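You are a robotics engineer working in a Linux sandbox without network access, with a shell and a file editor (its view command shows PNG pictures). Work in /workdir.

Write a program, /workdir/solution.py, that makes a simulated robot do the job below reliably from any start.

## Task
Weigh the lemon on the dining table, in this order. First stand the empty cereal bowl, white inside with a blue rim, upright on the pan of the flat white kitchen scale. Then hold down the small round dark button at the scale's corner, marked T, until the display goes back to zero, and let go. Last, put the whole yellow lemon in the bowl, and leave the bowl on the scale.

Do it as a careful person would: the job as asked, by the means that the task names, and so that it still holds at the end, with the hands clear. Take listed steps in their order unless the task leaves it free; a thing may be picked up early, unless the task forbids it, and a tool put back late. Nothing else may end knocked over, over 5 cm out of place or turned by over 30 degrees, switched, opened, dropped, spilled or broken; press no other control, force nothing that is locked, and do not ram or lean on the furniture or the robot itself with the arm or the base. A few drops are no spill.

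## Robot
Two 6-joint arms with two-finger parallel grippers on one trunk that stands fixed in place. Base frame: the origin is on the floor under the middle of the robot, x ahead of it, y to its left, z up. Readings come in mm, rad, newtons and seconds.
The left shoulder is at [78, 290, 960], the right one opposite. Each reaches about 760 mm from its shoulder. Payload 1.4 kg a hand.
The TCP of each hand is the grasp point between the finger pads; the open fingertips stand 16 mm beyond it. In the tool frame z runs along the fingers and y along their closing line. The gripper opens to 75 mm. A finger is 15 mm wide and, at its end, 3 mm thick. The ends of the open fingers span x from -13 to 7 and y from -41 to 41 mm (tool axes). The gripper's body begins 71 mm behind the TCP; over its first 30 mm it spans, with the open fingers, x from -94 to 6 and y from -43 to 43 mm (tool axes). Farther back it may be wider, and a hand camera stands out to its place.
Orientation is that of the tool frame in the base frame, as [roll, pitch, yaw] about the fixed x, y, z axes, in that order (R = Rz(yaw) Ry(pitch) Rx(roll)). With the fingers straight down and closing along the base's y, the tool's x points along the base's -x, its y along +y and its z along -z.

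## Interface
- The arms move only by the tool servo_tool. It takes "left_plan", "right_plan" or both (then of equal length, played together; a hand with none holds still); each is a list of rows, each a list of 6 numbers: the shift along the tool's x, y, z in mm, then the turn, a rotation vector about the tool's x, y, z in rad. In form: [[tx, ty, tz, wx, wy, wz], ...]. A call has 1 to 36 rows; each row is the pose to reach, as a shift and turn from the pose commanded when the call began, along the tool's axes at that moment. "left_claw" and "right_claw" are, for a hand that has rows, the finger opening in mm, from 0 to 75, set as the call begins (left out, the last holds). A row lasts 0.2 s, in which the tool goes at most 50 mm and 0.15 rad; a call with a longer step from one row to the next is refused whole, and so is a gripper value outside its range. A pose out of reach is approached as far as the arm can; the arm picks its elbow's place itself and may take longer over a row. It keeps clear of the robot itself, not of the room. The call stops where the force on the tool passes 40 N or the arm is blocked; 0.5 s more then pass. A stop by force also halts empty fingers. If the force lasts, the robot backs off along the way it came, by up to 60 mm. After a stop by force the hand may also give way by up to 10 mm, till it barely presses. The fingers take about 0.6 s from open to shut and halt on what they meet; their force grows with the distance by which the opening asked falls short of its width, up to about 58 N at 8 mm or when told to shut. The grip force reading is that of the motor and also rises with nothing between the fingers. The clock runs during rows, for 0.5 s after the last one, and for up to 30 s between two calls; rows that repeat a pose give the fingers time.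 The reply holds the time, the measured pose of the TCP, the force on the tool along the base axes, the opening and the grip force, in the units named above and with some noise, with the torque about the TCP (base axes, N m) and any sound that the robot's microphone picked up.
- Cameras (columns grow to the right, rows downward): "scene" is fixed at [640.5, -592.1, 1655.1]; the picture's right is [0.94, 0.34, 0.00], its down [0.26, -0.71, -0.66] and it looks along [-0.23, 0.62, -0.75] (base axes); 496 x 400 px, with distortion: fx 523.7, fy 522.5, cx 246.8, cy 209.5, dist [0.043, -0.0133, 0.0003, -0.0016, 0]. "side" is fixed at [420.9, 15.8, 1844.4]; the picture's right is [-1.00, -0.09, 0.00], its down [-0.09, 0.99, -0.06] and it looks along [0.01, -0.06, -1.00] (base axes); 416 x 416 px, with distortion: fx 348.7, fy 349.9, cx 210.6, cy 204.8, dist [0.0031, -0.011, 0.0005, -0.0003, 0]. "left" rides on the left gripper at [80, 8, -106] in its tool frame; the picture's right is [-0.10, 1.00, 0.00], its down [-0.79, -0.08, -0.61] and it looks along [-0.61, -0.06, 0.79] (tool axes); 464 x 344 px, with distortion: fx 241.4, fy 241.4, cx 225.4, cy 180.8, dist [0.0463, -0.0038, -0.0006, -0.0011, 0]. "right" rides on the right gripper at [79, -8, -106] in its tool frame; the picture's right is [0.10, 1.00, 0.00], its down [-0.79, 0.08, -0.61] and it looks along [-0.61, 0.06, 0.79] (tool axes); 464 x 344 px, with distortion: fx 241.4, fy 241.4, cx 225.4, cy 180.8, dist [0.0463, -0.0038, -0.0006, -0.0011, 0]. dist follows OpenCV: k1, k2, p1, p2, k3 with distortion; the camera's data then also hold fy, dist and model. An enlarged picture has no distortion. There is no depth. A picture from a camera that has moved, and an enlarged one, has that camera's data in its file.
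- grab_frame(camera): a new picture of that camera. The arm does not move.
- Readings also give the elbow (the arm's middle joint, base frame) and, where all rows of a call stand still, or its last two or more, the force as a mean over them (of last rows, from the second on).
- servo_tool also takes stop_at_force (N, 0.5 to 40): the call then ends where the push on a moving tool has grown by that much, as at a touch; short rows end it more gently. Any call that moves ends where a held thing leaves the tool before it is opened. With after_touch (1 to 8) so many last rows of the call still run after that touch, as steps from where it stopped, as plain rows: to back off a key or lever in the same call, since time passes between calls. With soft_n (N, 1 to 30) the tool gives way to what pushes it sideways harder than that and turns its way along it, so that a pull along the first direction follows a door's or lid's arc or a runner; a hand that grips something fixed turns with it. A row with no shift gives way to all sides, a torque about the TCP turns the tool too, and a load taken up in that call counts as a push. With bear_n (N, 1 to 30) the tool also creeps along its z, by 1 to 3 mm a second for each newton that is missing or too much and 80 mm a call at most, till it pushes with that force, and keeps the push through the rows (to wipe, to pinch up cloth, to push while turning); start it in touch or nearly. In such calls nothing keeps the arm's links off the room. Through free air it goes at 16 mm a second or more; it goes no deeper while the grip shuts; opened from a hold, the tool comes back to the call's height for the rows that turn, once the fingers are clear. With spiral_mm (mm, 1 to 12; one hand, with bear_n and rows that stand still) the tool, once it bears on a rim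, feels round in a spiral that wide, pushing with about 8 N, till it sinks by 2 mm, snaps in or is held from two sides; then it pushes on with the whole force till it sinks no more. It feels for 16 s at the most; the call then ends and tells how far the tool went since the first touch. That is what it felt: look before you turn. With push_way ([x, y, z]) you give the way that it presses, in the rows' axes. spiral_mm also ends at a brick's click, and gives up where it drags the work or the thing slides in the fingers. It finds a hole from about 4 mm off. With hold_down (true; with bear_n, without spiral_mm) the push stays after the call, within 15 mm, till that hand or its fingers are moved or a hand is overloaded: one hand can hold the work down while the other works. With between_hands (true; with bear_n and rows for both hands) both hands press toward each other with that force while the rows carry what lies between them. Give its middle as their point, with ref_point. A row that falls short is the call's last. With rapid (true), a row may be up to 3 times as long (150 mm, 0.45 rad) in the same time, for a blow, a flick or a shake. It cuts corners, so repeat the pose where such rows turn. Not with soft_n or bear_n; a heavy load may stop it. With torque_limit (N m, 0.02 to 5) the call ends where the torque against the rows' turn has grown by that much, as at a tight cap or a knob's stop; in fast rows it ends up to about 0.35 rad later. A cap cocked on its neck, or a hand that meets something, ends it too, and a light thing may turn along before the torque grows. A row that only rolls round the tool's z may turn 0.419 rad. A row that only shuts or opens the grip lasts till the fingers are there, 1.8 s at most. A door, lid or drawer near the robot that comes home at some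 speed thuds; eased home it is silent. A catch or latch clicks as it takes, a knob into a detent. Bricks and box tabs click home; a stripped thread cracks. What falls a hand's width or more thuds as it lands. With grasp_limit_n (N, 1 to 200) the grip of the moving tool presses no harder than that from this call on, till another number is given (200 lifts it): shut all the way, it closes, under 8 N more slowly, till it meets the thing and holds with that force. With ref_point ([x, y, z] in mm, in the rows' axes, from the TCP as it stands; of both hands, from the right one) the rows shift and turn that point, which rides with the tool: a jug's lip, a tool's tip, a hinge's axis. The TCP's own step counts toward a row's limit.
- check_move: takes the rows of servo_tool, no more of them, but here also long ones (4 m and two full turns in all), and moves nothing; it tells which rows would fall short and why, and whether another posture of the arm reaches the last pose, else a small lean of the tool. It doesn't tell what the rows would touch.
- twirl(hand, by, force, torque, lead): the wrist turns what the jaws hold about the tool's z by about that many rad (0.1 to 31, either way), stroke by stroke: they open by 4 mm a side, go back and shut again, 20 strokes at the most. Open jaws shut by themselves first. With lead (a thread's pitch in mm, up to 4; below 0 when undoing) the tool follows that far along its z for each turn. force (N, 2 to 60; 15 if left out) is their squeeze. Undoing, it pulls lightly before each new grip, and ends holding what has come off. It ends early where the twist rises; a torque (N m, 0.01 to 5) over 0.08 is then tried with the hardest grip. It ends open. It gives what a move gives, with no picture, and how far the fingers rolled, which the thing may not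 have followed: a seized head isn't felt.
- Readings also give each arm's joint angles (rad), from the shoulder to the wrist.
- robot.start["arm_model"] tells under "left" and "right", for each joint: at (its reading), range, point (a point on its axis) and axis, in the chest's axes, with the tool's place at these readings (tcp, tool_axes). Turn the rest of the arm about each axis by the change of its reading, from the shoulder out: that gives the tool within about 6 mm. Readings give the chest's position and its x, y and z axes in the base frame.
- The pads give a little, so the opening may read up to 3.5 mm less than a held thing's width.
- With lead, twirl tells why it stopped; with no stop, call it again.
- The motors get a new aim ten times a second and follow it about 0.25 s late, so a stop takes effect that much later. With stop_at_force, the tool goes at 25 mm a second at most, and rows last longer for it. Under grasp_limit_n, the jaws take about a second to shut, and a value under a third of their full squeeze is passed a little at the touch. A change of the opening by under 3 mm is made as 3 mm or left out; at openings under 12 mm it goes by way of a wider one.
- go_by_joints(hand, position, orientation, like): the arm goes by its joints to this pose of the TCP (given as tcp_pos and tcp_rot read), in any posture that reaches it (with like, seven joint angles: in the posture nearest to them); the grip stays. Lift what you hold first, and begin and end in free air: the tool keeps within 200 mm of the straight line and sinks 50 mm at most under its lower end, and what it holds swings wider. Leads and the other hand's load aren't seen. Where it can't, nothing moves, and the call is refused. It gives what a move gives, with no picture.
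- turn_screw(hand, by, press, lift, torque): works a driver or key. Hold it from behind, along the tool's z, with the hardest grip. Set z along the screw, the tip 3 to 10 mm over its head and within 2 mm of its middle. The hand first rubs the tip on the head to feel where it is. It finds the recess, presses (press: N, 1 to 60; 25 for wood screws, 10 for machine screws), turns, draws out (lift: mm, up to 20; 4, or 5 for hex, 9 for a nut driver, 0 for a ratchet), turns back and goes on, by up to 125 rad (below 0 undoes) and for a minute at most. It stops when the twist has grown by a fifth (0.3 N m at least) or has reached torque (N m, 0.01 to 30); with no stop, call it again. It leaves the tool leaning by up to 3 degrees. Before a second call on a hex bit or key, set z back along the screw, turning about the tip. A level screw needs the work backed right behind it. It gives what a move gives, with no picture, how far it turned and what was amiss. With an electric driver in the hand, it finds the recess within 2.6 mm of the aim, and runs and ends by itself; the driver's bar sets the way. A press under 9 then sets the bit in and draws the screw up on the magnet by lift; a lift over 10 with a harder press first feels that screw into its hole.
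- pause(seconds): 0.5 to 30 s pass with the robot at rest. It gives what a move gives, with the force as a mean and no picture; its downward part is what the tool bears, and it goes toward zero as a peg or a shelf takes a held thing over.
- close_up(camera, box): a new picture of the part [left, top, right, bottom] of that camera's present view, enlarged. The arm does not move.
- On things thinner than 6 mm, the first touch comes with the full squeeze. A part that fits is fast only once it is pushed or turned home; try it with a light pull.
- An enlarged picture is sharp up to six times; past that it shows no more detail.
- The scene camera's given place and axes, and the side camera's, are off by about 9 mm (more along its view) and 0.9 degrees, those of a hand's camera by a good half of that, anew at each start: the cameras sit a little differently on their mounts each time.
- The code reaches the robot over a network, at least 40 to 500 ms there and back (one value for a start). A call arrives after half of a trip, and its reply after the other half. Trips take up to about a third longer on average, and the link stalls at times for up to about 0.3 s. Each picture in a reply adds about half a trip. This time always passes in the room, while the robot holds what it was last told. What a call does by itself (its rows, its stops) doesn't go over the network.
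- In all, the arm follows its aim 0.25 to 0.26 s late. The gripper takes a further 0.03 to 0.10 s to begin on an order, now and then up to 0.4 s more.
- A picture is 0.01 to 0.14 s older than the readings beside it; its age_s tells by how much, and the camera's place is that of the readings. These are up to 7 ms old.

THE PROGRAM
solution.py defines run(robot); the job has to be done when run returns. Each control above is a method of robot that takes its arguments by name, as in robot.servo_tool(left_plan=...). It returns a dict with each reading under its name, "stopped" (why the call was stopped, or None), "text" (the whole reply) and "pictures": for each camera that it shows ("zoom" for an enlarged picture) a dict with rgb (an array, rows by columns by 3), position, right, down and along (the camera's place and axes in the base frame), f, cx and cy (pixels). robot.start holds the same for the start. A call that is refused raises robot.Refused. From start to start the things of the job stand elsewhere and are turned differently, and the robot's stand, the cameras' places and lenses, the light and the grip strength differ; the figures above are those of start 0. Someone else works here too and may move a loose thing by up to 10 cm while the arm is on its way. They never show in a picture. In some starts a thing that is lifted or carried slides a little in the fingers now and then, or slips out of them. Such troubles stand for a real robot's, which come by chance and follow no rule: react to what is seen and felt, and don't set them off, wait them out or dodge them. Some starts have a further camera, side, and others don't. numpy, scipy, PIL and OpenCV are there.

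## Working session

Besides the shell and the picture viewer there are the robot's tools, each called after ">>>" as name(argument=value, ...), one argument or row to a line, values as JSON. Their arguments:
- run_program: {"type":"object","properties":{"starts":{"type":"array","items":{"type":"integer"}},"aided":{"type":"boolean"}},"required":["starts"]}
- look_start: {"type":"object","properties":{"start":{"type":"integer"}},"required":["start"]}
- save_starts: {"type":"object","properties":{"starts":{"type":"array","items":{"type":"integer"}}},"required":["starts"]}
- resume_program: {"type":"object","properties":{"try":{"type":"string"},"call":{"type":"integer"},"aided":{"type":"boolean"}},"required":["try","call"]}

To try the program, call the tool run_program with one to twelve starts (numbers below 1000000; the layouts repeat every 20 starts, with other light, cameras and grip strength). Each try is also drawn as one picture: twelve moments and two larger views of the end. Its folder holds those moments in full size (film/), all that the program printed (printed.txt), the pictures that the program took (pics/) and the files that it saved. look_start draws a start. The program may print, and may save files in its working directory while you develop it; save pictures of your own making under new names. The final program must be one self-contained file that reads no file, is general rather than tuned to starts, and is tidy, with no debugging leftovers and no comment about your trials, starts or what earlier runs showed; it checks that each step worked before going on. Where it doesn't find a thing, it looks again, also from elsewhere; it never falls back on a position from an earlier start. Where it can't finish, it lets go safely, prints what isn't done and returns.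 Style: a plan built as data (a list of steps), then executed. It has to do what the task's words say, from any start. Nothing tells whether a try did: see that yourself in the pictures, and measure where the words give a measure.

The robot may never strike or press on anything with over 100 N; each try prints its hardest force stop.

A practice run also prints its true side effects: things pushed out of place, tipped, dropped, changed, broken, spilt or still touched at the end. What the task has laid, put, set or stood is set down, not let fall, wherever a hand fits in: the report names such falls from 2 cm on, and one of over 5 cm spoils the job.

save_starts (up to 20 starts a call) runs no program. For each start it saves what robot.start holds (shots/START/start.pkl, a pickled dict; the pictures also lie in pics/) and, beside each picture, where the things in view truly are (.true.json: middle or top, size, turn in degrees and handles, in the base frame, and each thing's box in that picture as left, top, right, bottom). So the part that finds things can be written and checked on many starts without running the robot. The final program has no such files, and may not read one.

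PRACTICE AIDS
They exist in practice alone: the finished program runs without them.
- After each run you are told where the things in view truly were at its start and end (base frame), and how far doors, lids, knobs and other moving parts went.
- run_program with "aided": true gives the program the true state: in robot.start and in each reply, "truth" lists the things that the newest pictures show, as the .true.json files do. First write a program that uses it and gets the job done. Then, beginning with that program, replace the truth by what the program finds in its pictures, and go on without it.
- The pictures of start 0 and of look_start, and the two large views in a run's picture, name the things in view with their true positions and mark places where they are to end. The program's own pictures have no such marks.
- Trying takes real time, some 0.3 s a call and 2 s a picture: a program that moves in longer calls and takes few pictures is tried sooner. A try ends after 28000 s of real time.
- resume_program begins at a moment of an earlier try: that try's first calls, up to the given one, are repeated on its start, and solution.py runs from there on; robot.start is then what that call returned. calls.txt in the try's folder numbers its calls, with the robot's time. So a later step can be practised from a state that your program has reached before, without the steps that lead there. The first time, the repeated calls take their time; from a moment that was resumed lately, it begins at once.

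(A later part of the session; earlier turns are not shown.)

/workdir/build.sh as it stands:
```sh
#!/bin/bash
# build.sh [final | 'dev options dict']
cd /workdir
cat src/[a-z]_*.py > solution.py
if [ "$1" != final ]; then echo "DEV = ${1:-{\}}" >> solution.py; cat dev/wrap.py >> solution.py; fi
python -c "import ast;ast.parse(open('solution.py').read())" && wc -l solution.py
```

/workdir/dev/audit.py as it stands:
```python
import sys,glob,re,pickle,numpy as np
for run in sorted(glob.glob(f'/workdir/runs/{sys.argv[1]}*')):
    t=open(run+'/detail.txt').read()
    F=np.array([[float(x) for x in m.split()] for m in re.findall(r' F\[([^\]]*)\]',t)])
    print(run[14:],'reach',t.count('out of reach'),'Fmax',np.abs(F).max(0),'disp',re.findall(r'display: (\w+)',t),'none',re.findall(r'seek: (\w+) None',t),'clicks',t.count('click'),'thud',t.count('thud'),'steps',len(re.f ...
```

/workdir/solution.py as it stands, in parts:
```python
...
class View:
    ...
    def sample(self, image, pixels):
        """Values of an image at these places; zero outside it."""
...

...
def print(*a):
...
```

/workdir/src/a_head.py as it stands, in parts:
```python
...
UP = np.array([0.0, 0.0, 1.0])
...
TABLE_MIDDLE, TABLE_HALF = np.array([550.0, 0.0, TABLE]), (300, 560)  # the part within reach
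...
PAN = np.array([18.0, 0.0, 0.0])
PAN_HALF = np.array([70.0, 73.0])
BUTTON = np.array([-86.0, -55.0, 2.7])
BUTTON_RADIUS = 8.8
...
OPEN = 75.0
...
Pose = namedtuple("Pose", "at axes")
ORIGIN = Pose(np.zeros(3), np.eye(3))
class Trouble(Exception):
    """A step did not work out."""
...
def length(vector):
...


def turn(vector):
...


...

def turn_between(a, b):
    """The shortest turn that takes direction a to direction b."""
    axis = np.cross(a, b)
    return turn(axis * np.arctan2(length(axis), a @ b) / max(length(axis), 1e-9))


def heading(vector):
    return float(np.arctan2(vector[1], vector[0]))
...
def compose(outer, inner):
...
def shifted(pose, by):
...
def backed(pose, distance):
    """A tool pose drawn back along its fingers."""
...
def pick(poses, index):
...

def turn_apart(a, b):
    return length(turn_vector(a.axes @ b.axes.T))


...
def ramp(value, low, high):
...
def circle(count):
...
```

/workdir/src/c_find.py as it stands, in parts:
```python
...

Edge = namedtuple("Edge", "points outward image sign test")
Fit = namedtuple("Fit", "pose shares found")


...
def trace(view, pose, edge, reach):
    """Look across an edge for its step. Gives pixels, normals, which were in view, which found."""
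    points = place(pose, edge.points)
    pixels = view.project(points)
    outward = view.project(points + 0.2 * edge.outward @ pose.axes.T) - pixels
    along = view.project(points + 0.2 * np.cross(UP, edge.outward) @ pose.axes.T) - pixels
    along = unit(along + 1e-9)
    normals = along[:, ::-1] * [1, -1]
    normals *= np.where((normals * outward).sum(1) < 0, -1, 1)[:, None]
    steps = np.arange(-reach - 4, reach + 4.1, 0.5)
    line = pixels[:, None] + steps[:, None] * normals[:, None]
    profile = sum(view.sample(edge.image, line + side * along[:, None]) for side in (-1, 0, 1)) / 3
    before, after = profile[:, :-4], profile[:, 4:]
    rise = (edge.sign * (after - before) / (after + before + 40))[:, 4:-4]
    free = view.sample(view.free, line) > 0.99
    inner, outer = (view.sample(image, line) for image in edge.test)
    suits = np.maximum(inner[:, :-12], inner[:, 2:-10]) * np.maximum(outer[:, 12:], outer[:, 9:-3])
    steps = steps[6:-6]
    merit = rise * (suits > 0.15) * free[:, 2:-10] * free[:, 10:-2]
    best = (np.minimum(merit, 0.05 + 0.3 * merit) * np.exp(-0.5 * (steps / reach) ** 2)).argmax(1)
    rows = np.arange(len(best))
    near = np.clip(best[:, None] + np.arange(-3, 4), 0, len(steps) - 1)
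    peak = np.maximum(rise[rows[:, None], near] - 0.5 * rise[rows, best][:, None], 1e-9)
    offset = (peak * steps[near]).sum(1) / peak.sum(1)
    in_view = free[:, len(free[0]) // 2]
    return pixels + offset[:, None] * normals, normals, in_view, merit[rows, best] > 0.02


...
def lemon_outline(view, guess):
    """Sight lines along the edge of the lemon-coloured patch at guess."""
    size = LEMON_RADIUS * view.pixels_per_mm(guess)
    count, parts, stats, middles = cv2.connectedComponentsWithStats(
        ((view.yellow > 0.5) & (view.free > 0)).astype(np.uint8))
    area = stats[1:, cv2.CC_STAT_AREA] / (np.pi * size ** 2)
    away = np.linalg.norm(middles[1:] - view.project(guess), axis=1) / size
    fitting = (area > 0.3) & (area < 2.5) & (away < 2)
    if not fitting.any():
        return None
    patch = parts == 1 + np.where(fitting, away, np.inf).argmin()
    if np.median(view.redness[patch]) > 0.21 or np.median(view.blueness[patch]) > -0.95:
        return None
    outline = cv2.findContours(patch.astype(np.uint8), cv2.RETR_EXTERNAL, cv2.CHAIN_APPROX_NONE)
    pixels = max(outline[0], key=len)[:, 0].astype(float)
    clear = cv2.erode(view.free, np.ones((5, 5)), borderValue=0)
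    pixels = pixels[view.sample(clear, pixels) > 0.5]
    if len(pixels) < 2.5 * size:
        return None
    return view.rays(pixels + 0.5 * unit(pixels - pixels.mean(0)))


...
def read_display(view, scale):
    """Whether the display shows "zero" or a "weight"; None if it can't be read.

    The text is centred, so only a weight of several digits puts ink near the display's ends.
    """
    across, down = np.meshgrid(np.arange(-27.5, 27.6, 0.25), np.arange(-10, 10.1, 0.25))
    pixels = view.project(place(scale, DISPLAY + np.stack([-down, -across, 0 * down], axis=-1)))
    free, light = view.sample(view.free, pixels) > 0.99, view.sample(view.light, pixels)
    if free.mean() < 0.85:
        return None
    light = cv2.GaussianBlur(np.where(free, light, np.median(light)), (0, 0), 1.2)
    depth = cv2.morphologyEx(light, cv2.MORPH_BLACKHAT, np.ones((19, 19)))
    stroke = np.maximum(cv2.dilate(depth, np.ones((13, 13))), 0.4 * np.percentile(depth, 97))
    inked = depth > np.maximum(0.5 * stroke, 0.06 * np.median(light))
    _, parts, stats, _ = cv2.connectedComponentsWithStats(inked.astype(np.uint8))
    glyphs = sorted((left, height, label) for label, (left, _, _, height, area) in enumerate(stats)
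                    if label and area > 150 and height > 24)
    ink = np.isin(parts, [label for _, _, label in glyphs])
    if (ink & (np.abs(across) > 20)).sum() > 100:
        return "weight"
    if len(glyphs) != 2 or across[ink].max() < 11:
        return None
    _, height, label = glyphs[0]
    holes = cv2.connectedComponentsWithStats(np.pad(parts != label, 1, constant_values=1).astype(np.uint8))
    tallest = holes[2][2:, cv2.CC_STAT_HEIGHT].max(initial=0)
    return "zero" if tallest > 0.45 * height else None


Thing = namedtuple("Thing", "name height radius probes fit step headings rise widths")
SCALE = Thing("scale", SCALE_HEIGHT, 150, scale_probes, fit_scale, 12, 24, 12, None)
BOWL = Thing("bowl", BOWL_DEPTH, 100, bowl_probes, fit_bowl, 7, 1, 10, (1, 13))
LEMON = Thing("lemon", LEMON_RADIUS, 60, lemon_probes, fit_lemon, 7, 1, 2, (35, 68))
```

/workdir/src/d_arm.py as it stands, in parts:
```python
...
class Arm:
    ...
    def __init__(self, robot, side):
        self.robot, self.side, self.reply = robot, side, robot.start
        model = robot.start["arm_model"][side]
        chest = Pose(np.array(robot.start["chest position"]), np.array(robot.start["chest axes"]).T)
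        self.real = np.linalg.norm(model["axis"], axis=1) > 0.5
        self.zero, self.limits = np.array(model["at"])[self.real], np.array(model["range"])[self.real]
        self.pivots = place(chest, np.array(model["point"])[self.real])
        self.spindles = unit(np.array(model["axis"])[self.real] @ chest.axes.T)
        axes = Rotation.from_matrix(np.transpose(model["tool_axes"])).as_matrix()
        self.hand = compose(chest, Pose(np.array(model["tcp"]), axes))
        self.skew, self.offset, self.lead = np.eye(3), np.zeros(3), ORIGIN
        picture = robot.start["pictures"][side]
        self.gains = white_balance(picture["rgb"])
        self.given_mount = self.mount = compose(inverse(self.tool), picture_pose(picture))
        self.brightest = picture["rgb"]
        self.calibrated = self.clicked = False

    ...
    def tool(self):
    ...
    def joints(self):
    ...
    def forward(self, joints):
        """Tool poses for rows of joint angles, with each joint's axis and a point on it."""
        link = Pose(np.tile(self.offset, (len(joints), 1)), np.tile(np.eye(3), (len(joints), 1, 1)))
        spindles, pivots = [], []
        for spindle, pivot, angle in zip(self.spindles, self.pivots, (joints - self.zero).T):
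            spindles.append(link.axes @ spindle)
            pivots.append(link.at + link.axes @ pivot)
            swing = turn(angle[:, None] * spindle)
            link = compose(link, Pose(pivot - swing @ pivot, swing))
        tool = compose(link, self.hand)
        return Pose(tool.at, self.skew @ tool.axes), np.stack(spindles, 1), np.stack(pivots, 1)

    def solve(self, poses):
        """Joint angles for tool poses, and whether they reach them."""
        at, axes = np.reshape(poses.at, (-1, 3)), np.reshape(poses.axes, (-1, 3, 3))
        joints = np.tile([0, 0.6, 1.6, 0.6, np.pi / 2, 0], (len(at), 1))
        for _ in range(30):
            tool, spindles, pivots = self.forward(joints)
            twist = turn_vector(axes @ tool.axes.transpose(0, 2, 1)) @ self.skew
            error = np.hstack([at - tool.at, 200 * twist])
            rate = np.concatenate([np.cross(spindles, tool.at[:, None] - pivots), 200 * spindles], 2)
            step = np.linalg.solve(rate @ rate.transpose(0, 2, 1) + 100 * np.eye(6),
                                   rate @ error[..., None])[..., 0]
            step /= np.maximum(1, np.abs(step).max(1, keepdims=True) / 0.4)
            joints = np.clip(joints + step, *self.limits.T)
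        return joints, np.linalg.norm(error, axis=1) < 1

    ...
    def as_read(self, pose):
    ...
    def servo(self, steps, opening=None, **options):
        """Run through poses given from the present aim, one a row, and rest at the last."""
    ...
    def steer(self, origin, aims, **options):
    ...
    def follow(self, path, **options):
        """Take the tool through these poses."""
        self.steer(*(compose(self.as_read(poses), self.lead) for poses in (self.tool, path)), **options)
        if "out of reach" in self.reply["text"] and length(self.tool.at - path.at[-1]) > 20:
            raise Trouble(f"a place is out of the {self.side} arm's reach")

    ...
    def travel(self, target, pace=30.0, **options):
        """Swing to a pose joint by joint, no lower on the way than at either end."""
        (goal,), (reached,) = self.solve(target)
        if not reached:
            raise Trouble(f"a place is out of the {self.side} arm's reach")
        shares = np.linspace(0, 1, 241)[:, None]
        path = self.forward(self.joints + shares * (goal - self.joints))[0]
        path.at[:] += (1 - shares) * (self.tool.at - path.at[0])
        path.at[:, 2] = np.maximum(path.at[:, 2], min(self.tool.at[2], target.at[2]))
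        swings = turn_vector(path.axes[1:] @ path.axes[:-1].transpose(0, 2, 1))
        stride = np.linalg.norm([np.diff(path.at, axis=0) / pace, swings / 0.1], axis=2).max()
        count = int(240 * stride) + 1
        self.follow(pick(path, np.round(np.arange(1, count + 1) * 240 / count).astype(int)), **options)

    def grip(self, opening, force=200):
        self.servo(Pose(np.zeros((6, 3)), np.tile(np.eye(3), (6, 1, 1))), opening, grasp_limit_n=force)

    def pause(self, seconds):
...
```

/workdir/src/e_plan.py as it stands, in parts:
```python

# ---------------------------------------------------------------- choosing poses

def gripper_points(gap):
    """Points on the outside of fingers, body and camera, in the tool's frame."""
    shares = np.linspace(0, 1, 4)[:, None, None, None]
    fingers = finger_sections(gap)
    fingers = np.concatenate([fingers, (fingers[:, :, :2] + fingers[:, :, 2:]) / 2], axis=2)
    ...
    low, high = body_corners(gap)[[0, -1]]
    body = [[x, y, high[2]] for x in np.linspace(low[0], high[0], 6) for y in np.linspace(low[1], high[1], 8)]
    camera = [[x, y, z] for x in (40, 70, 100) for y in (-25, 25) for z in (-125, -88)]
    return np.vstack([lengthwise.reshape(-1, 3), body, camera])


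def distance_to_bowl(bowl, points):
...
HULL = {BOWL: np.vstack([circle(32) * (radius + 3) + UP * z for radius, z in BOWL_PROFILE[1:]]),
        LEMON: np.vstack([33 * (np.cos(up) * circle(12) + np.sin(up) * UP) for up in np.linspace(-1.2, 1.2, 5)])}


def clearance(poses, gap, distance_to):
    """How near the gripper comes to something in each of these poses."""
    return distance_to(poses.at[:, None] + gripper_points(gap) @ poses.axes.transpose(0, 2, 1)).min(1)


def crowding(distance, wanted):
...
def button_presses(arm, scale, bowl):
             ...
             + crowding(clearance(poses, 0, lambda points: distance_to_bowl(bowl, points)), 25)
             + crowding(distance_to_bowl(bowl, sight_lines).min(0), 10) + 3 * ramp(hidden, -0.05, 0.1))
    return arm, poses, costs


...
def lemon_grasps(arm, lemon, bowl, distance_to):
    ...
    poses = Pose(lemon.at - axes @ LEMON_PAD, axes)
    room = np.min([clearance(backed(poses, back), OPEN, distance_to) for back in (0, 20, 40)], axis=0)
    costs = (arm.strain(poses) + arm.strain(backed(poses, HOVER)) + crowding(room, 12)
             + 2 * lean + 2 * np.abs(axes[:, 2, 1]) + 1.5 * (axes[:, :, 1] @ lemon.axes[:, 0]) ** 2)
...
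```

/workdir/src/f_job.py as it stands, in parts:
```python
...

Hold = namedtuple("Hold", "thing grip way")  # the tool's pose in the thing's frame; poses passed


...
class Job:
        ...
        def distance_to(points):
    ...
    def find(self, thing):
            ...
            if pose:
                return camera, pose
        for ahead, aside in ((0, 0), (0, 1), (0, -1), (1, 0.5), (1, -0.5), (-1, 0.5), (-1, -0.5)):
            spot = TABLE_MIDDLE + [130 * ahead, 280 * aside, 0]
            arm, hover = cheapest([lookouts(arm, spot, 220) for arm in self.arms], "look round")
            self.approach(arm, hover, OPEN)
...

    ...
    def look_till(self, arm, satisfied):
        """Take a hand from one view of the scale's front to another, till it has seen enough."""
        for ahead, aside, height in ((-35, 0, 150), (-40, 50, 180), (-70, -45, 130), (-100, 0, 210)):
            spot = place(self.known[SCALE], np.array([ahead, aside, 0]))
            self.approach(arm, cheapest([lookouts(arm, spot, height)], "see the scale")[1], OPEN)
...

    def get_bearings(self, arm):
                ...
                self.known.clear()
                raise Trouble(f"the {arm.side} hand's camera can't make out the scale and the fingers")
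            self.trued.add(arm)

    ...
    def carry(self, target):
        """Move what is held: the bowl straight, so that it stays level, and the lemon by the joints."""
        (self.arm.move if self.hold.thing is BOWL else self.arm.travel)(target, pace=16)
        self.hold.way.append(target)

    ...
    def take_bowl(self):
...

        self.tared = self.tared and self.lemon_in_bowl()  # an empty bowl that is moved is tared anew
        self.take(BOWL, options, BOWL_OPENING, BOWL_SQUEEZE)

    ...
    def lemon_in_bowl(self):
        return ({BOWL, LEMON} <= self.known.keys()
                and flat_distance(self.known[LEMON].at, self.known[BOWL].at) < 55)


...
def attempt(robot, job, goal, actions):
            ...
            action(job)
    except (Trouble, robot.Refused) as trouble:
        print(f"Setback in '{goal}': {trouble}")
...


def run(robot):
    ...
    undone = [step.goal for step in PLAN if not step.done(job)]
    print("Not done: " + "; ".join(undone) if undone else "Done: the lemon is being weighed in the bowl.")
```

```bash
cd /workdir; python - <<'E'
def sub(f,a,b):
    s=open(f).read(); assert s.count(a)==1,(f,a,s.count(a)); open(f,'w').write(s.replace(a,b))
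C,D,E,F='src/c_find.py','src/d_arm.py','src/e_plan.py','src/f_job.py'
sub(C,'''    holes = cv2.connectedComponentsWithStats(np.pad(parts != label, 1, constant_values=1).astype(np.uint8))
    tallest = holes[2][2:, cv2.CC_STAT_HEIGHT].max(initial=0)
    return "zero" if tallest > 0.45 * height else None
''','''    blank = np.pad(parts != label, 1, constant_values=1).astype(np.uint8)
    tallest_hole = cv2.connectedComponentsWithStats(blank)[2][2:, cv2.CC_STAT_HEIGHT].max(initial=0)
    return "zero" if tallest_hole > 0.45 * height else None
''')
sub(C,'''Thing = namedtuple("Thing", "name height radius probes fit step headings rise widths")
''','''# height: of its frame over what it stands on; radius: of a close-up; step, headings: of a sweep;
# rise: how unsure its height is; widths: the least and the greatest gap of fingers that hold it.
Thing = namedtuple("Thing", "name height radius probes fit step headings rise widths")
''')
sub(C,'''    line = pixels[:, None] + steps[:, None] * normals[:, None]
    profile = sum(view.sample(edge.image, line + side * along[:, None]) for side in (-1, 0, 1)) / 3
''','''    scan = pixels[:, None] + steps[:, None] * normals[:, None]
    profile = sum(view.sample(edge.image, scan + side * along[:, None]) for side in (-1, 0, 1)) / 3
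''')
sub(C,'''    free = view.sample(view.free, line) > 0.99
    inner, outer = (view.sample(image, line) for image in edge.test)
''','''    free = view.sample(view.free, scan) > 0.99
    inner, outer = (view.sample(image, scan) for image in edge.test)
''')
sub(C,'''Edge = namedtuple("Edge", "points outward image sign test")
Fit = namedtuple("Fit", "pose shares found")
''','''# Outward across an Edge, its image steps with this sign; test holds the colours of both sides.
Edge = namedtuple("Edge", "points outward image sign test")
# For each edge, a Fit tells how much of it was found: of its part in view, and of the whole.
Fit = namedtuple("Fit", "pose shares found")
''')
sub(C,'''    count, parts, stats, middles = cv2''','''    _, parts, stats, middles = cv2''')
sub(D,'''        self.zero, self.limits = np.array(model["at"])[self.real], np.array(model["range"])[self.real]
''','''        self.zero, self.limits = (np.array(model[key])[self.real] for key in ("at", "range"))
''')
sub(D,'''            rate = np.concatenate([np.cross(spindles, tool.at[:, None] - pivots), 200 * spindles], 2)
''','''            rate = np.dstack([np.cross(spindles, tool.at[:, None] - pivots), 200 * spindles])
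''')
sub(D,'''        self.steer(*(compose(self.as_read(poses), self.lead) for poses in (self.tool, path)), **options)
''','''        origin, aims = (compose(self.as_read(poses), self.lead) for poses in (self.tool, path))
        self.steer(origin, aims, **options)
''')
sub(D,'''        self.follow(pick(path, np.round(np.arange(1, count + 1) * 240 / count).astype(int)), **options)
''','''        rows = np.round(np.arange(1, count + 1) * 240 / count).astype(int)
        self.follow(pick(path, rows), **options)
''')
sub(D,'''        self.servo(Pose(np.zeros((6, 3)), np.tile(np.eye(3), (6, 1, 1))), opening, grasp_limit_n=force)
''','''        self.servo(repeated(ORIGIN, 6), opening, grasp_limit_n=force)
''')
sub(D,'''        link = Pose(np.tile(self.offset, (len(joints), 1)), np.tile(np.eye(3), (len(joints), 1, 1)))
''','''        link = repeated(shifted(ORIGIN, self.offset), len(joints))
''')
sub('src/a_head.py','''def turn_apart(a, b):''','''def repeated(pose, count):
    return Pose(np.tile(pose.at, (count, 1)), np.tile(pose.axes, (count, 1, 1)))


def turn_apart(a, b):''')
sub(E,'''    body = [[x, y, high[2]] for x in np.linspace(low[0], high[0], 6) for y in np.linspace(low[1], high[1], 8)]
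''','''    body = [[x, y, high[2]] for x in np.linspace(low[0], high[0], 6)
            for y in np.linspace(low[1], high[1], 8)]
''')
sub(E,'''        LEMON: np.vstack([33 * (np.cos(up) * circle(12) + np.sin(up) * UP) for up in np.linspace(-1.2, 1.2, 5)])}
''','''        LEMON: np.vstack([33 * (np.cos(up) * circle(12) + np.sin(up) * UP)
                          for up in np.linspace(-1.2, 1.2, 5)])}
''')
sub(E,'''    return distance_to(poses.at[:, None] + gripper_points(gap) @ poses.axes.transpose(0, 2, 1)).min(1)
''','''    points = poses.at[:, None] + gripper_points(gap) @ poses.axes.transpose(0, 2, 1)
    return distance_to(points).min(1)
''')
sub(E,'''             + crowding(distance_to_bowl(bowl, sight_lines).min(0), 10) + 3 * ramp(hidden, -0.05, 0.1))
''','''             + crowding(distance_to_bowl(bowl, sight_lines).min(0), 10)
             + 3 * ramp(hidden, -0.05, 0.1))
''')
sub(E,'''    room = np.min([clearance(backed(poses, back), OPEN, distance_to) for back in (0, 20, 40)], axis=0)
''','''    room = np.min([clearance(backed(poses, back), OPEN, distance_to) for back in (0, 20, 40)], 0)
''')
sub(E,'''
# ---------------------------------------------------------------- choosing poses
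''','''

# ---------------------------------------------------------------- choosing poses
''')
sub(F,'''        for ahead, aside, height in ((-35, 0, 150), (-40, 50, 180), (-70, -45, 130), (-100, 0, 210)):
''','''        for ahead, aside, height in SCALE_VIEWS:
''')
sub(F,'''        for ahead, aside in ((0, 0), (0, 1), (0, -1), (1, 0.5), (1, -0.5), (-1, 0.5), (-1, -0.5)):
            spot = TABLE_MIDDLE + [130 * ahead, 280 * aside, 0]
''','''        for ahead, aside in TABLE_VIEWS:
            spot = TABLE_MIDDLE + [ahead, aside, 0]
''')
sub(F,'''Hold = namedtuple("Hold", "thing grip way")  # the tool's pose in the thing's frame; poses passed
''','''# grip: the tool's pose in the frame of the thing it holds; way: the poses passed since the grasp.
Hold = namedtuple("Hold", "thing grip way")

# Spots that a hand's camera looks at in turn: from the table's middle, and from the scale's
# middle with the height of the hand.
TABLE_VIEWS = [(0, 0), (0, 280), (0, -280), (130, 140), (130, -140), (-130, 140), (-130, -140)]
SCALE_VIEWS = [(-35, 0, 150), (-40, 50, 180), (-70, -45, 130), (-100, 0, 210)]
''')
sub(F,'''                raise Trouble(f"the {arm.side} hand's camera can't make out the scale and the fingers")
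''','''                raise Trouble(f"the {arm.side} camera can't make out the scale and the fingers")
''')
sub(F,'''        """Move what is held: the bowl straight, so that it stays level, and the lemon by the joints."""
''','''        """Move what is held: the bowl straight, to keep it level, the lemon by the joints."""
''')
sub(F,'''        self.tared = self.tared and self.lemon_in_bowl()  # an empty bowl that is moved is tared anew
''','''        if not self.lemon_in_bowl():
            self.tared = False
''')
sub(F,'''    print("Not done: " + "; ".join(undone) if undone else "Done: the lemon is being weighed in the bowl.")
''','''    print("Not done: " + "; ".join(undone) if undone else "Done: the lemon is being weighed.")
''')
sub(F,'self.known[BOWL].at) < 55)','self.known[BOWL].at) < 62)')
sub(F,'except (Trouble, robot.Refused) as trouble:','except (Trouble, robot.Refused, ValueError, cv2.error) as trouble:')
E
awk 'length>100{print FILENAME": "FNR": "length}' src/*.py; ./build.sh final; python - <<'E'
import ast,re
src=open('/workdir/solution.py').read(); tree=ast.parse(src)
names=set()
for n in ast.walk(tree):
    if isinstance(n,(ast.FunctionDef,ast.ClassDef)): names.add(n.name)
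    if isinstance(n,ast.Name) and isinstance(n.ctx,ast.Store): names.add(n.id)
    if isinstance(n,ast.Attribute) and isinstance(n.ctx,ast.Store): names.add(n.attr)
print([n for n in names if len(re.findall(r'\b'+n+r'\b',src))<2])
for f in ast.walk(tree):
    if isinstance(f,ast.FunctionDef):
        st={n.id for n in ast.walk(f) if isinstance(n,ast.Name) and isinstance(n.ctx,ast.Store)}|{a.arg for a in f.args.args}
        ld={n.id for n in ast.walk(f) if isinstance(n,ast.Name) and isinstance(n.ctx,ast.Load)}
        if st-ld-{'_','self'}: print(f.name,st-ld)
E
cp -r src src_v2; sed -n '/the job$/,$p' solution.py | sed -n '1,30p'
```

```text
1450 solution.py
['turn_between', 'run', 'PAN_HALF']
# ---------------------------------------------------------------- the job

# grip: the tool's pose in the frame of the thing it holds; way: the poses passed since the grasp.
Hold = namedtuple("Hold", "thing grip way")

# Spots that a hand's camera looks at in turn: from the table's middle, and from the scale's
# middle with the height of the hand.
TABLE_VIEWS = [(0, 0), (0, 280), (0, -280), (130, 140), (130, -140), (-130, 140), (-130, -140)]
SCALE_VIEWS = [(-35, 0, 150), (-40, 50, 180), (-70, -45, 130), (-100, 0, 210)]


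def standing(pose, height):
    """The level pose at this height over the table that has the place and heading of pose."""
    return Pose(np.array([*pose.at[:2], TABLE + height]), turn(UP * heading(pose.axes[:, 0])))


def search(eye, thing, middle, half):
    """Look for a thing in a stretch of the table, and at each likely spot more closely."""
    view = eye.look()
    headings = np.linspace(0, 2 * np.pi, thing.headings, endpoint=False)
    middle = np.array([*middle[:2], TABLE + thing.height])
    for guess in sweep(view, thing.probes(view), middle, half, headings, thing.step):
        box, sight = view.box_round(guess.at, thing.radius), view.camera.at - guess.at
        guesses = [guess, shifted(guess, sight * SCALE_HEIGHT / sight[2])]
        pose = box and thing.fit(eye.look_closer(box), guesses, spread_of(15, thing.rise, 4, 8))
        if pose:
            return pose
    return None
```

```bash
cd /workdir; python - <<'E'
def sub(f,a,b):
    s=open(f).read(); assert s.count(a)==1,(f,a,s.count(a)); open(f,'w').write(s.replace(a,b))
sub('src/a_head.py','''def turn_between(a, b):
    """The shortest turn that takes direction a to direction b."""
    axis = np.cross(a, b)
    return turn(axis * np.arctan2(length(axis), a @ b) / max(length(axis), 1e-9))


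''','')
sub('src/a_head.py','''PAN_HALF = np.array([70.0, 73.0])
''','')
sub('src/f_job.py','''        if not self.lemon_in_bowl():
            self.tared = False
''','''        if not self.lemon_in_bowl():
            self.tared = False  # an empty bowl that is stood anew is also tared anew
''')
E
./build.sh
```

```text
1559 solution.py
```

>>> run_program(
  starts=[8,11,125,112,113,114,115,116,117,118,119,123],
  aided=true,
)

```text
start 8: the program ran to its end; ended at 160 s after 101 calls; force stops 0; side effects: none; picture: runs/017_start8/film.png
truly, at the start (base frame, mm): cereal bowl middle [670.0, -156.0, 781.0], turned 160.0 degrees; kitchen scale pan top [618.0, 60.0, 768.0], turned -90.0 degrees; kitchen scale tare button middle [514.0, 5.0, 769.0], slid to -0.0 (shut 0.0, open 2.0); lemon middle [514.0, 337.0, 777.0]; kitchen scale middle [600.0, 60.0, 759.0], turned -90.0 degrees
truly, at the end (base frame, mm): cereal bowl middle [614.0, 61.0, 799.0], turned 179.0 degrees; kitchen scale pan top [618.0, 60.0, 768.0], turned -90.0 degrees; kitchen scale tare button middle [514.0, 5.0, 769.0], slid to -0.0 (shut 0.0, open 2.0); lemon middle [619.0, 67.0, 802.0]
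truly, parts that move: kitchen scale tare button slides from 0 (shut) to 2 (open) mm: -0 at the start, -0 to 2 on the way, -0 at the end; hand coffee mill crank turns from 0 (shut) to 360 (open) degrees: -0 at the start, -0 to -0 on the way, -0 at the end
Done: the lemon is being weighed.
cpu 8.8 calls 102

start 11: the program ran to its end; ended at 170 s after 86 calls; force stops 0; side effects: none; picture: runs/017_start11/film.png
truly, at the start (base frame, mm): cereal bowl middle [647.0, -144.0, 781.0], turned -153.0 degrees; kitchen scale pan top [618.0, 60.0, 768.0], turned -90.0 degrees; kitchen scale tare button middle [514.0, 5.0, 769.0], slid to -0.0 (shut 0.0, open 2.0); lemon middle [622.0, 189.0, 777.0]; kitchen scale middle [600.0, 60.0, 759.0], turned -90.0 degrees
truly, at the end (base frame, mm): cereal bowl middle [618.0, 65.0, 799.0], turned -122.0 degrees; kitchen scale pan top [618.0, 60.0, 768.0], turned -90.0 degrees; kitchen scale tare button middle [514.0, 5.0, 769.0], slid to -0.0 (shut 0.0, open 2.0); lemon middle [628.0, 60.0, 802.0]
truly, parts that move: kitchen scale tare button slides from 0 (shut) to 2 (open) mm: -0 at the start, -0 to 2 on the way, -0 at the end; nut cracker lever turns from -65 (shut) to 6 (open) degrees: -65 at the start, -65 to -65 on the way, -65 at the end
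Done: the lemon is being weighed.
cpu 6.5 calls 87

start 125: the program ran to its end; ended at 137 s after 93 calls; force stops 0; side effects: none; picture: runs/017_start125/film.png
truly, at the start (base frame, mm): cereal bowl middle [591.0, -145.0, 781.0], turned -64.0 degrees; kitchen scale pan top [618.0, 110.0, 768.0], turned -90.0 degrees; kitchen scale tare button middle [514.0, 55.0, 769.0], slid to -0.0 (shut 0.0, open 2.0); lemon middle [484.0, 315.0, 777.0]; kitchen scale middle [600.0, 110.0, 759.0], turned -90.0 degrees
truly, at the end (base frame, mm): cereal bowl middle [620.0, 112.0, 799.0], turned -63.0 degrees; kitchen scale pan top [618.0, 110.0, 768.0], turned -90.0 degrees; kitchen scale tare button middle [514.0, 55.0, 769.0], slid to -0.0 (shut 0.0, open 2.0); lemon middle [629.0, 108.0, 802.0]; kitchen scale middle [600.0, 110.0, 759.0], turned -90.0 degrees
truly, parts that move: kitchen scale tare button slides from 0 (shut) to 2 (open) mm: -0 at the start, -0 to 2 on the way, -0 at the end
Done: the lemon is being weighed.
cpu 6.3 calls 94

start 112: the program ran to its end; ended at 156 s after 89 calls; force stops 0; side effects: none; picture: runs/017_start112/film.png
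truly, at the start (base frame, mm): cereal bowl middle [549.0, -162.0, 781.0], turned 115.0 degrees; kitchen scale pan top [618.0, 60.0, 768.0], turned -90.0 degrees; kitchen scale tare button middle [514.0, 5.0, 769.0], slid to -0.0 (shut 0.0, open 2.0); lemon middle [518.0, 249.0, 777.0]; kitchen scale middle [600.0, 60.0, 759.0], turned -90.0 degrees
truly, at the end (base frame, mm): cereal bowl middle [612.0, 59.0, 799.0], turned 117.0 degrees; kitchen scale pan top [618.0, 60.0, 768.0], turned -90.0 degrees; kitchen scale tare button middle [514.0, 5.0, 769.0], slid to -0.0 (shut 0.0, open 2.0); lemon middle [609.0, 65.0, 802.0]
truly, parts that move: kitchen scale tare button slides from 0 (shut) to 2 (open) mm: -0 at the start, -0 to 2 on the way, -0 at the end
Done: the lemon is being weighed.
cpu 5.8 calls 90

start 113: the program ran to its end; ended at 143 s after 85 calls; force stops 0; side effects: none; picture: runs/017_start113/film.png
truly, at the start (base frame, mm): cereal bowl middle [527.0, -169.0, 781.0], turned 85.0 degrees; kitchen scale pan top [568.0, 60.0, 768.0], turned -90.0 degrees; kitchen scale tare button middle [464.0, 5.0, 769.0], slid to -0.0 (shut 0.0, open 2.0); lemon middle [447.0, 187.0, 777.0]; kitchen scale middle [550.0, 60.0, 759.0], turned -90.0 degrees
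truly, at the end (base frame, mm): cereal bowl middle [572.0, 64.0, 799.0], turned 109.0 degrees; kitchen scale pan top [568.0, 60.0, 768.0], turned -90.0 degrees; kitchen scale tare button middle [464.0, 5.0, 769.0], slid to -0.0 (shut 0.0, open 2.0); lemon middle [580.0, 53.0, 802.0]; kitchen scale middle [550.0, 60.0, 759.0], turned -90.0 degrees; slate mat middle [657.0, 426.0, 753.0], turned 178.0 degrees
truly, parts that move: kitchen scale tare button slides from 0 (shut) to 2 (open) mm: -0 at the start, -0 to 2 on the way, -0 at the end
Done: the lemon is being weighed.
cpu 6.4 calls 86

start 114: the program ran to its end; ended at 143 s after 86 calls; force stops 0; side effects: none; picture: runs/017_start114/film.png
truly, at the start (base frame, mm): cereal bowl middle [528.0, -212.0, 781.0], turned -106.0 degrees; kitchen scale pan top [618.0, 10.0, 768.0], turned -90.0 degrees; kitchen scale tare button middle [514.0, -45.0, 769.0], slid to -0.0 (shut 0.0, open 2.0); lemon middle [505.0, 223.0, 777.0]; kitchen scale middle [600.0, 10.0, 759.0], turned -90.0 degrees
truly, at the end (base frame, mm): cereal bowl middle [618.0, 15.0, 799.0], turned -84.0 degrees; kitchen scale pan top [618.0, 10.0, 768.0], turned -90.0 degrees; kitchen scale tare button middle [514.0, -45.0, 769.0], slid to -0.0 (shut 0.0, open 2.0); lemon middle [640.0, 7.0, 802.0]
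truly, parts that move: kitchen scale tare button slides from 0 (shut) to 2 (open) mm: -0 at the start, -0 to 2 on the way, -0 at the end
Done: the lemon is being weighed.
cpu 6.3 calls 87

start 115: the program ran to its end; ended at 130 s after 88 calls; force stops 0; side effects: none; picture: runs/017_start115/film.png
truly, at the start (base frame, mm): cereal bowl middle [472.0, -274.0, 781.0], turned 0.0 degrees; kitchen scale pan top [568.0, 60.0, 768.0], turned -90.0 degrees; kitchen scale tare button middle [464.0, 5.0, 769.0], slid to -0.0 (shut 0.0, open 2.0); lemon middle [461.0, 316.0, 777.0]; kitchen scale middle [550.0, 60.0, 759.0], turned -90.0 degrees
truly, at the end (base frame, mm): cereal bowl middle [568.0, 63.0, 799.0], turned 25.0 degrees; kitchen scale pan top [568.0, 60.0, 768.0], turned -90.0 degrees; kitchen scale tare button middle [464.0, 5.0, 769.0], slid to -0.0 (shut 0.0, open 2.0); lemon middle [574.0, 57.0, 802.0]; slate mat middle [657.0, 426.0, 753.0], turned 178.0 degrees; kitchen scale middle [550.0, 60.0, 759.0], turned -90.0 degrees
truly, parts that move: kitchen scale tare button slides from 0 (shut) to 2 (open) mm: -0 at the start, -0 to 2 on the way, -0 at the end
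Done: the lemon is being weighed.
cpu 6.3 calls 89

start 116: the program ran to its end; ended at 129 s after 89 calls; force stops 0; side effects: none; picture: runs/017_start116/film.png
truly, at the start (base frame, mm): cereal bowl middle [633.0, -125.0, 781.0], turned -93.0 degrees; kitchen scale pan top [568.0, 60.0, 768.0], turned -90.0 degrees; kitchen scale tare button middle [464.0, 5.0, 769.0], slid to -0.0 (shut 0.0, open 2.0); lemon middle [486.0, 187.0, 777.0]; kitchen scale middle [550.0, 60.0, 759.0], turned -90.0 degrees
truly, at the end (base frame, mm): cereal bowl middle [567.0, 61.0, 799.0], turned -71.0 degrees; kitchen scale pan top [568.0, 60.0, 768.0], turned -90.0 degrees; kitchen scale tare button middle [464.0, 5.0, 769.0], slid to -0.0 (shut 0.0, open 2.0); lemon middle [577.0, 58.0, 802.0]; slate mat middle [657.0, 426.0, 753.0], turned 178.0 degrees; kitchen scale middle [550.0, 60.0, 759.0], turned -90.0 degrees
truly, parts that move: kitchen scale tare button slides from 0 (shut) to 2 (open) mm: -0 at the start, -0 to 2 on the way, -0 at the end
Done: the lemon is being weighed.
cpu 5.8 calls 90

start 117: the program ran to its end; ended at 181 s after 107 calls; force stops 0; side effects: none; picture: runs/017_start117/film.png
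truly, at the start (base frame, mm): cereal bowl middle [573.0, -144.0, 781.0], turned 68.0 degrees; kitchen scale pan top [568.0, 60.0, 768.0], turned -90.0 degrees; kitchen scale tare button middle [464.0, 5.0, 769.0], slid to -0.0 (shut 0.0, open 2.0); lemon middle [481.0, 219.0, 777.0]; kitchen scale middle [550.0, 60.0, 759.0], turned -90.0 degrees
truly, at the end (base frame, mm): cereal bowl middle [568.0, 61.0, 799.0], turned 78.0 degrees; kitchen scale pan top [568.0, 60.0, 768.0], turned -90.0 degrees; kitchen scale tare button middle [464.0, 5.0, 769.0], slid to -0.0 (shut 0.0, open 2.0); lemon middle [571.0, 58.0, 802.0]; slate mat middle [657.0, 426.0, 753.0], turned 178.0 degrees; kitchen scale middle [550.0, 60.0, 759.0], turned -90.0 degrees
truly, parts that move: kitchen scale tare button slides from 0 (shut) to 2 (open) mm: -0 at the start, -0 to 2 on the way, -0 at the end
Setback in 'stand the bowl on the scale': the bowl has slipped out
Done: the lemon is being weighed.
cpu 7.2 calls 108

start 118: the program ran to its end; ended at 127 s after 88 calls; force stops 0; side effects: none; picture: runs/017_start118/film.png
truly, at the start (base frame, mm): cereal bowl middle [600.0, -202.0, 781.0], turned -63.0 degrees; kitchen scale pan top [568.0, 10.0, 768.0], turned -90.0 degrees; kitchen scale tare button middle [464.0, -45.0, 769.0], slid to -0.0 (shut 0.0, open 2.0); lemon middle [461.0, 287.0, 777.0]; kitchen scale middle [550.0, 10.0, 759.0], turned -90.0 degrees
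truly, at the end (base frame, mm): cereal bowl middle [568.0, 13.0, 799.0], turned -50.0 degrees; kitchen scale pan top [568.0, 10.0, 768.0], turned -90.0 degrees; kitchen scale tare button middle [464.0, -45.0, 769.0], slid to -0.0 (shut 0.0, open 2.0); lemon middle [571.0, 13.0, 802.0]; slate mat middle [657.0, 376.0, 753.0], turned 178.0 degrees
truly, parts that move: kitchen scale tare button slides from 0 (shut) to 2 (open) mm: -0 at the start, -0 to 2 on the way, -0 at the end; nut cracker lever turns from -65 (shut) to 6 (open) degrees: -65 at the start, -65 to -65 on the way, -65 at the end
Done: the lemon is being weighed.
cpu 8.3 calls 89

start 119: the program ran to its end; ended at 200 s after 117 calls; force stops 0; side effects: none; picture: runs/017_start119/film.png
truly, at the start (base frame, mm): cereal bowl middle [593.0, -250.0, 781.0], turned 115.0 degrees; kitchen scale pan top [518.0, 60.0, 768.0], turned -90.0 degrees; kitchen scale tare button middle [414.0, 5.0, 769.0], slid to -0.0 (shut 0.0, open 2.0); lemon middle [388.0, 193.0, 777.0]; kitchen scale middle [500.0, 60.0, 759.0], turned -90.0 degrees
truly, at the end (base frame, mm): cereal bowl middle [520.0, 56.0, 799.0], turned 146.0 degrees; kitchen scale pan top [518.0, 60.0, 768.0], turned -90.0 degrees; kitchen scale tare button middle [414.0, 5.0, 769.0], slid to -0.0 (shut 0.0, open 2.0); lemon middle [515.0, 55.0, 802.0]; slate mat middle [607.0, 426.0, 753.0], turned 178.0 degrees; kitchen scale middle [500.0, 60.0, 759.0], turned -90.0 degrees
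truly, parts that move: kitchen scale tare button slides from 0 (shut) to 2 (open) mm: -0 at the start, -0 to 2 on the way, -0 at the end; citrus press ram slides from 0 (shut) to 85 (open) mm: -0 at the start, -0 to -0 on the way, -0 at the end
Done: the lemon is being weighed.
cpu 10.7 calls 118

start 123: the program ran to its end; ended at 135 s after 92 calls; force stops 0; side effects: none; picture: runs/017_start123/film.png
truly, at the start (base frame, mm): cereal bowl middle [536.0, -165.0, 781.0], turned -44.0 degrees; kitchen scale pan top [618.0, 110.0, 768.0], turned -90.0 degrees; kitchen scale tare button middle [514.0, 55.0, 769.0], slid to -0.0 (shut 0.0, open 2.0); lemon middle [547.0, 273.0, 777.0]; kitchen scale middle [600.0, 110.0, 759.0], turned -90.0 degrees
truly, at the end (base frame, mm): cereal bowl middle [622.0, 109.0, 799.0], turned -37.0 degrees; kitchen scale pan top [618.0, 110.0, 768.0], turned -90.0 degrees; kitchen scale tare button middle [514.0, 55.0, 769.0], slid to -0.0 (shut 0.0, open 2.0); lemon middle [636.0, 111.0, 802.0]; kitchen scale middle [600.0, 110.0, 759.0], turned -90.0 degrees
truly, parts that move: kitchen scale tare button slides from 0 (shut) to 2 (open) mm: -0 at the start, -0 to 2 on the way, -0 at the end; nut cracker lever turns from -65 (shut) to 6 (open) degrees: -65 at the start, -65 to -65 on the way, -65 at the end
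Done: the lemon is being weighed.
cpu 6.3 calls 93
```

```bash
cd /workdir && ls && python dev/audit.py 017 2>&1 | tail -40; wc -l src/*.py
```

```text
build.sh
dev
pics
runs
shots
solution.py
src
src_v1
src_v2
start0
017_start11 reach 1 Fmax [10.4  5.6  8. ] disp ['weight', 'weight', 'zero'] none [] clicks 1 thud 0 steps 11 trueups 5 uncal 0
017_start112 reach 0 Fmax [13.8  9.3  9.3] disp ['weight', 'weight', 'zero'] none [] clicks 1 thud 0 steps 11 trueups 5 uncal 0
017_start113 reach 0 Fmax [8.5 6.3 9.3] disp ['weight', 'weight', 'zero'] none [] clicks 1 thud 0 steps 11 trueups 5 uncal 0
017_start114 reach 0 Fmax [11.7  7.3  8.5] disp ['weight', 'weight', 'zero'] none [] clicks 1 thud 0 steps 11 trueups 5 uncal 0
017_start115 reach 0 Fmax [10.4  9.1  8.1] disp ['weight', 'weight', 'zero'] none [] clicks 1 thud 0 steps 11 trueups 5 uncal 0
017_start116 reach 0 Fmax [7.  4.6 9.2] disp ['weight', 'weight', 'zero'] none [] clicks 1 thud 0 steps 11 trueups 5 uncal 0
017_start117 reach 0 Fmax [10.2  8.2  8.5] disp ['weight', 'weight', 'zero'] none [] clicks 1 thud 0 steps 14 trueups 5 uncal 0
017_start118 reach 0 Fmax [10.2  6.   9.6] disp ['weight', 'weight', 'zero'] none [] clicks 1 thud 0 steps 11 trueups 5 uncal 0
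017_start119 reach 0 Fmax [12.5  5.6  8.1] disp ['weight', 'weight', 'zero'] none [] clicks 1 thud 0 steps 13 trueups 6 uncal 0
017_start123 reach 0 Fmax [9.2 8.6 7.4] disp ['weight', 'weight', 'zero'] none [] clicks 1 thud 0 steps 11 trueups 5 uncal 0
017_start125 reach 1 Fmax [10.   7.3  7.7] disp ['zero', 'zero'] none [] clicks 2 thud 0 steps 11 trueups 5 uncal 0
017_start8 reach 0 Fmax [ 8.4  5.3 10.5] disp ['weight', 'weight', 'zero'] none [] clicks 1 thud 0 steps 11 trueups 5 uncal 0
  183 src/a_head.py
  141 src/b_view.py
  285 src/c_find.py
  203 src/d_arm.py
  192 src/e_plan.py
  439 src/f_job.py
 1443 total
```

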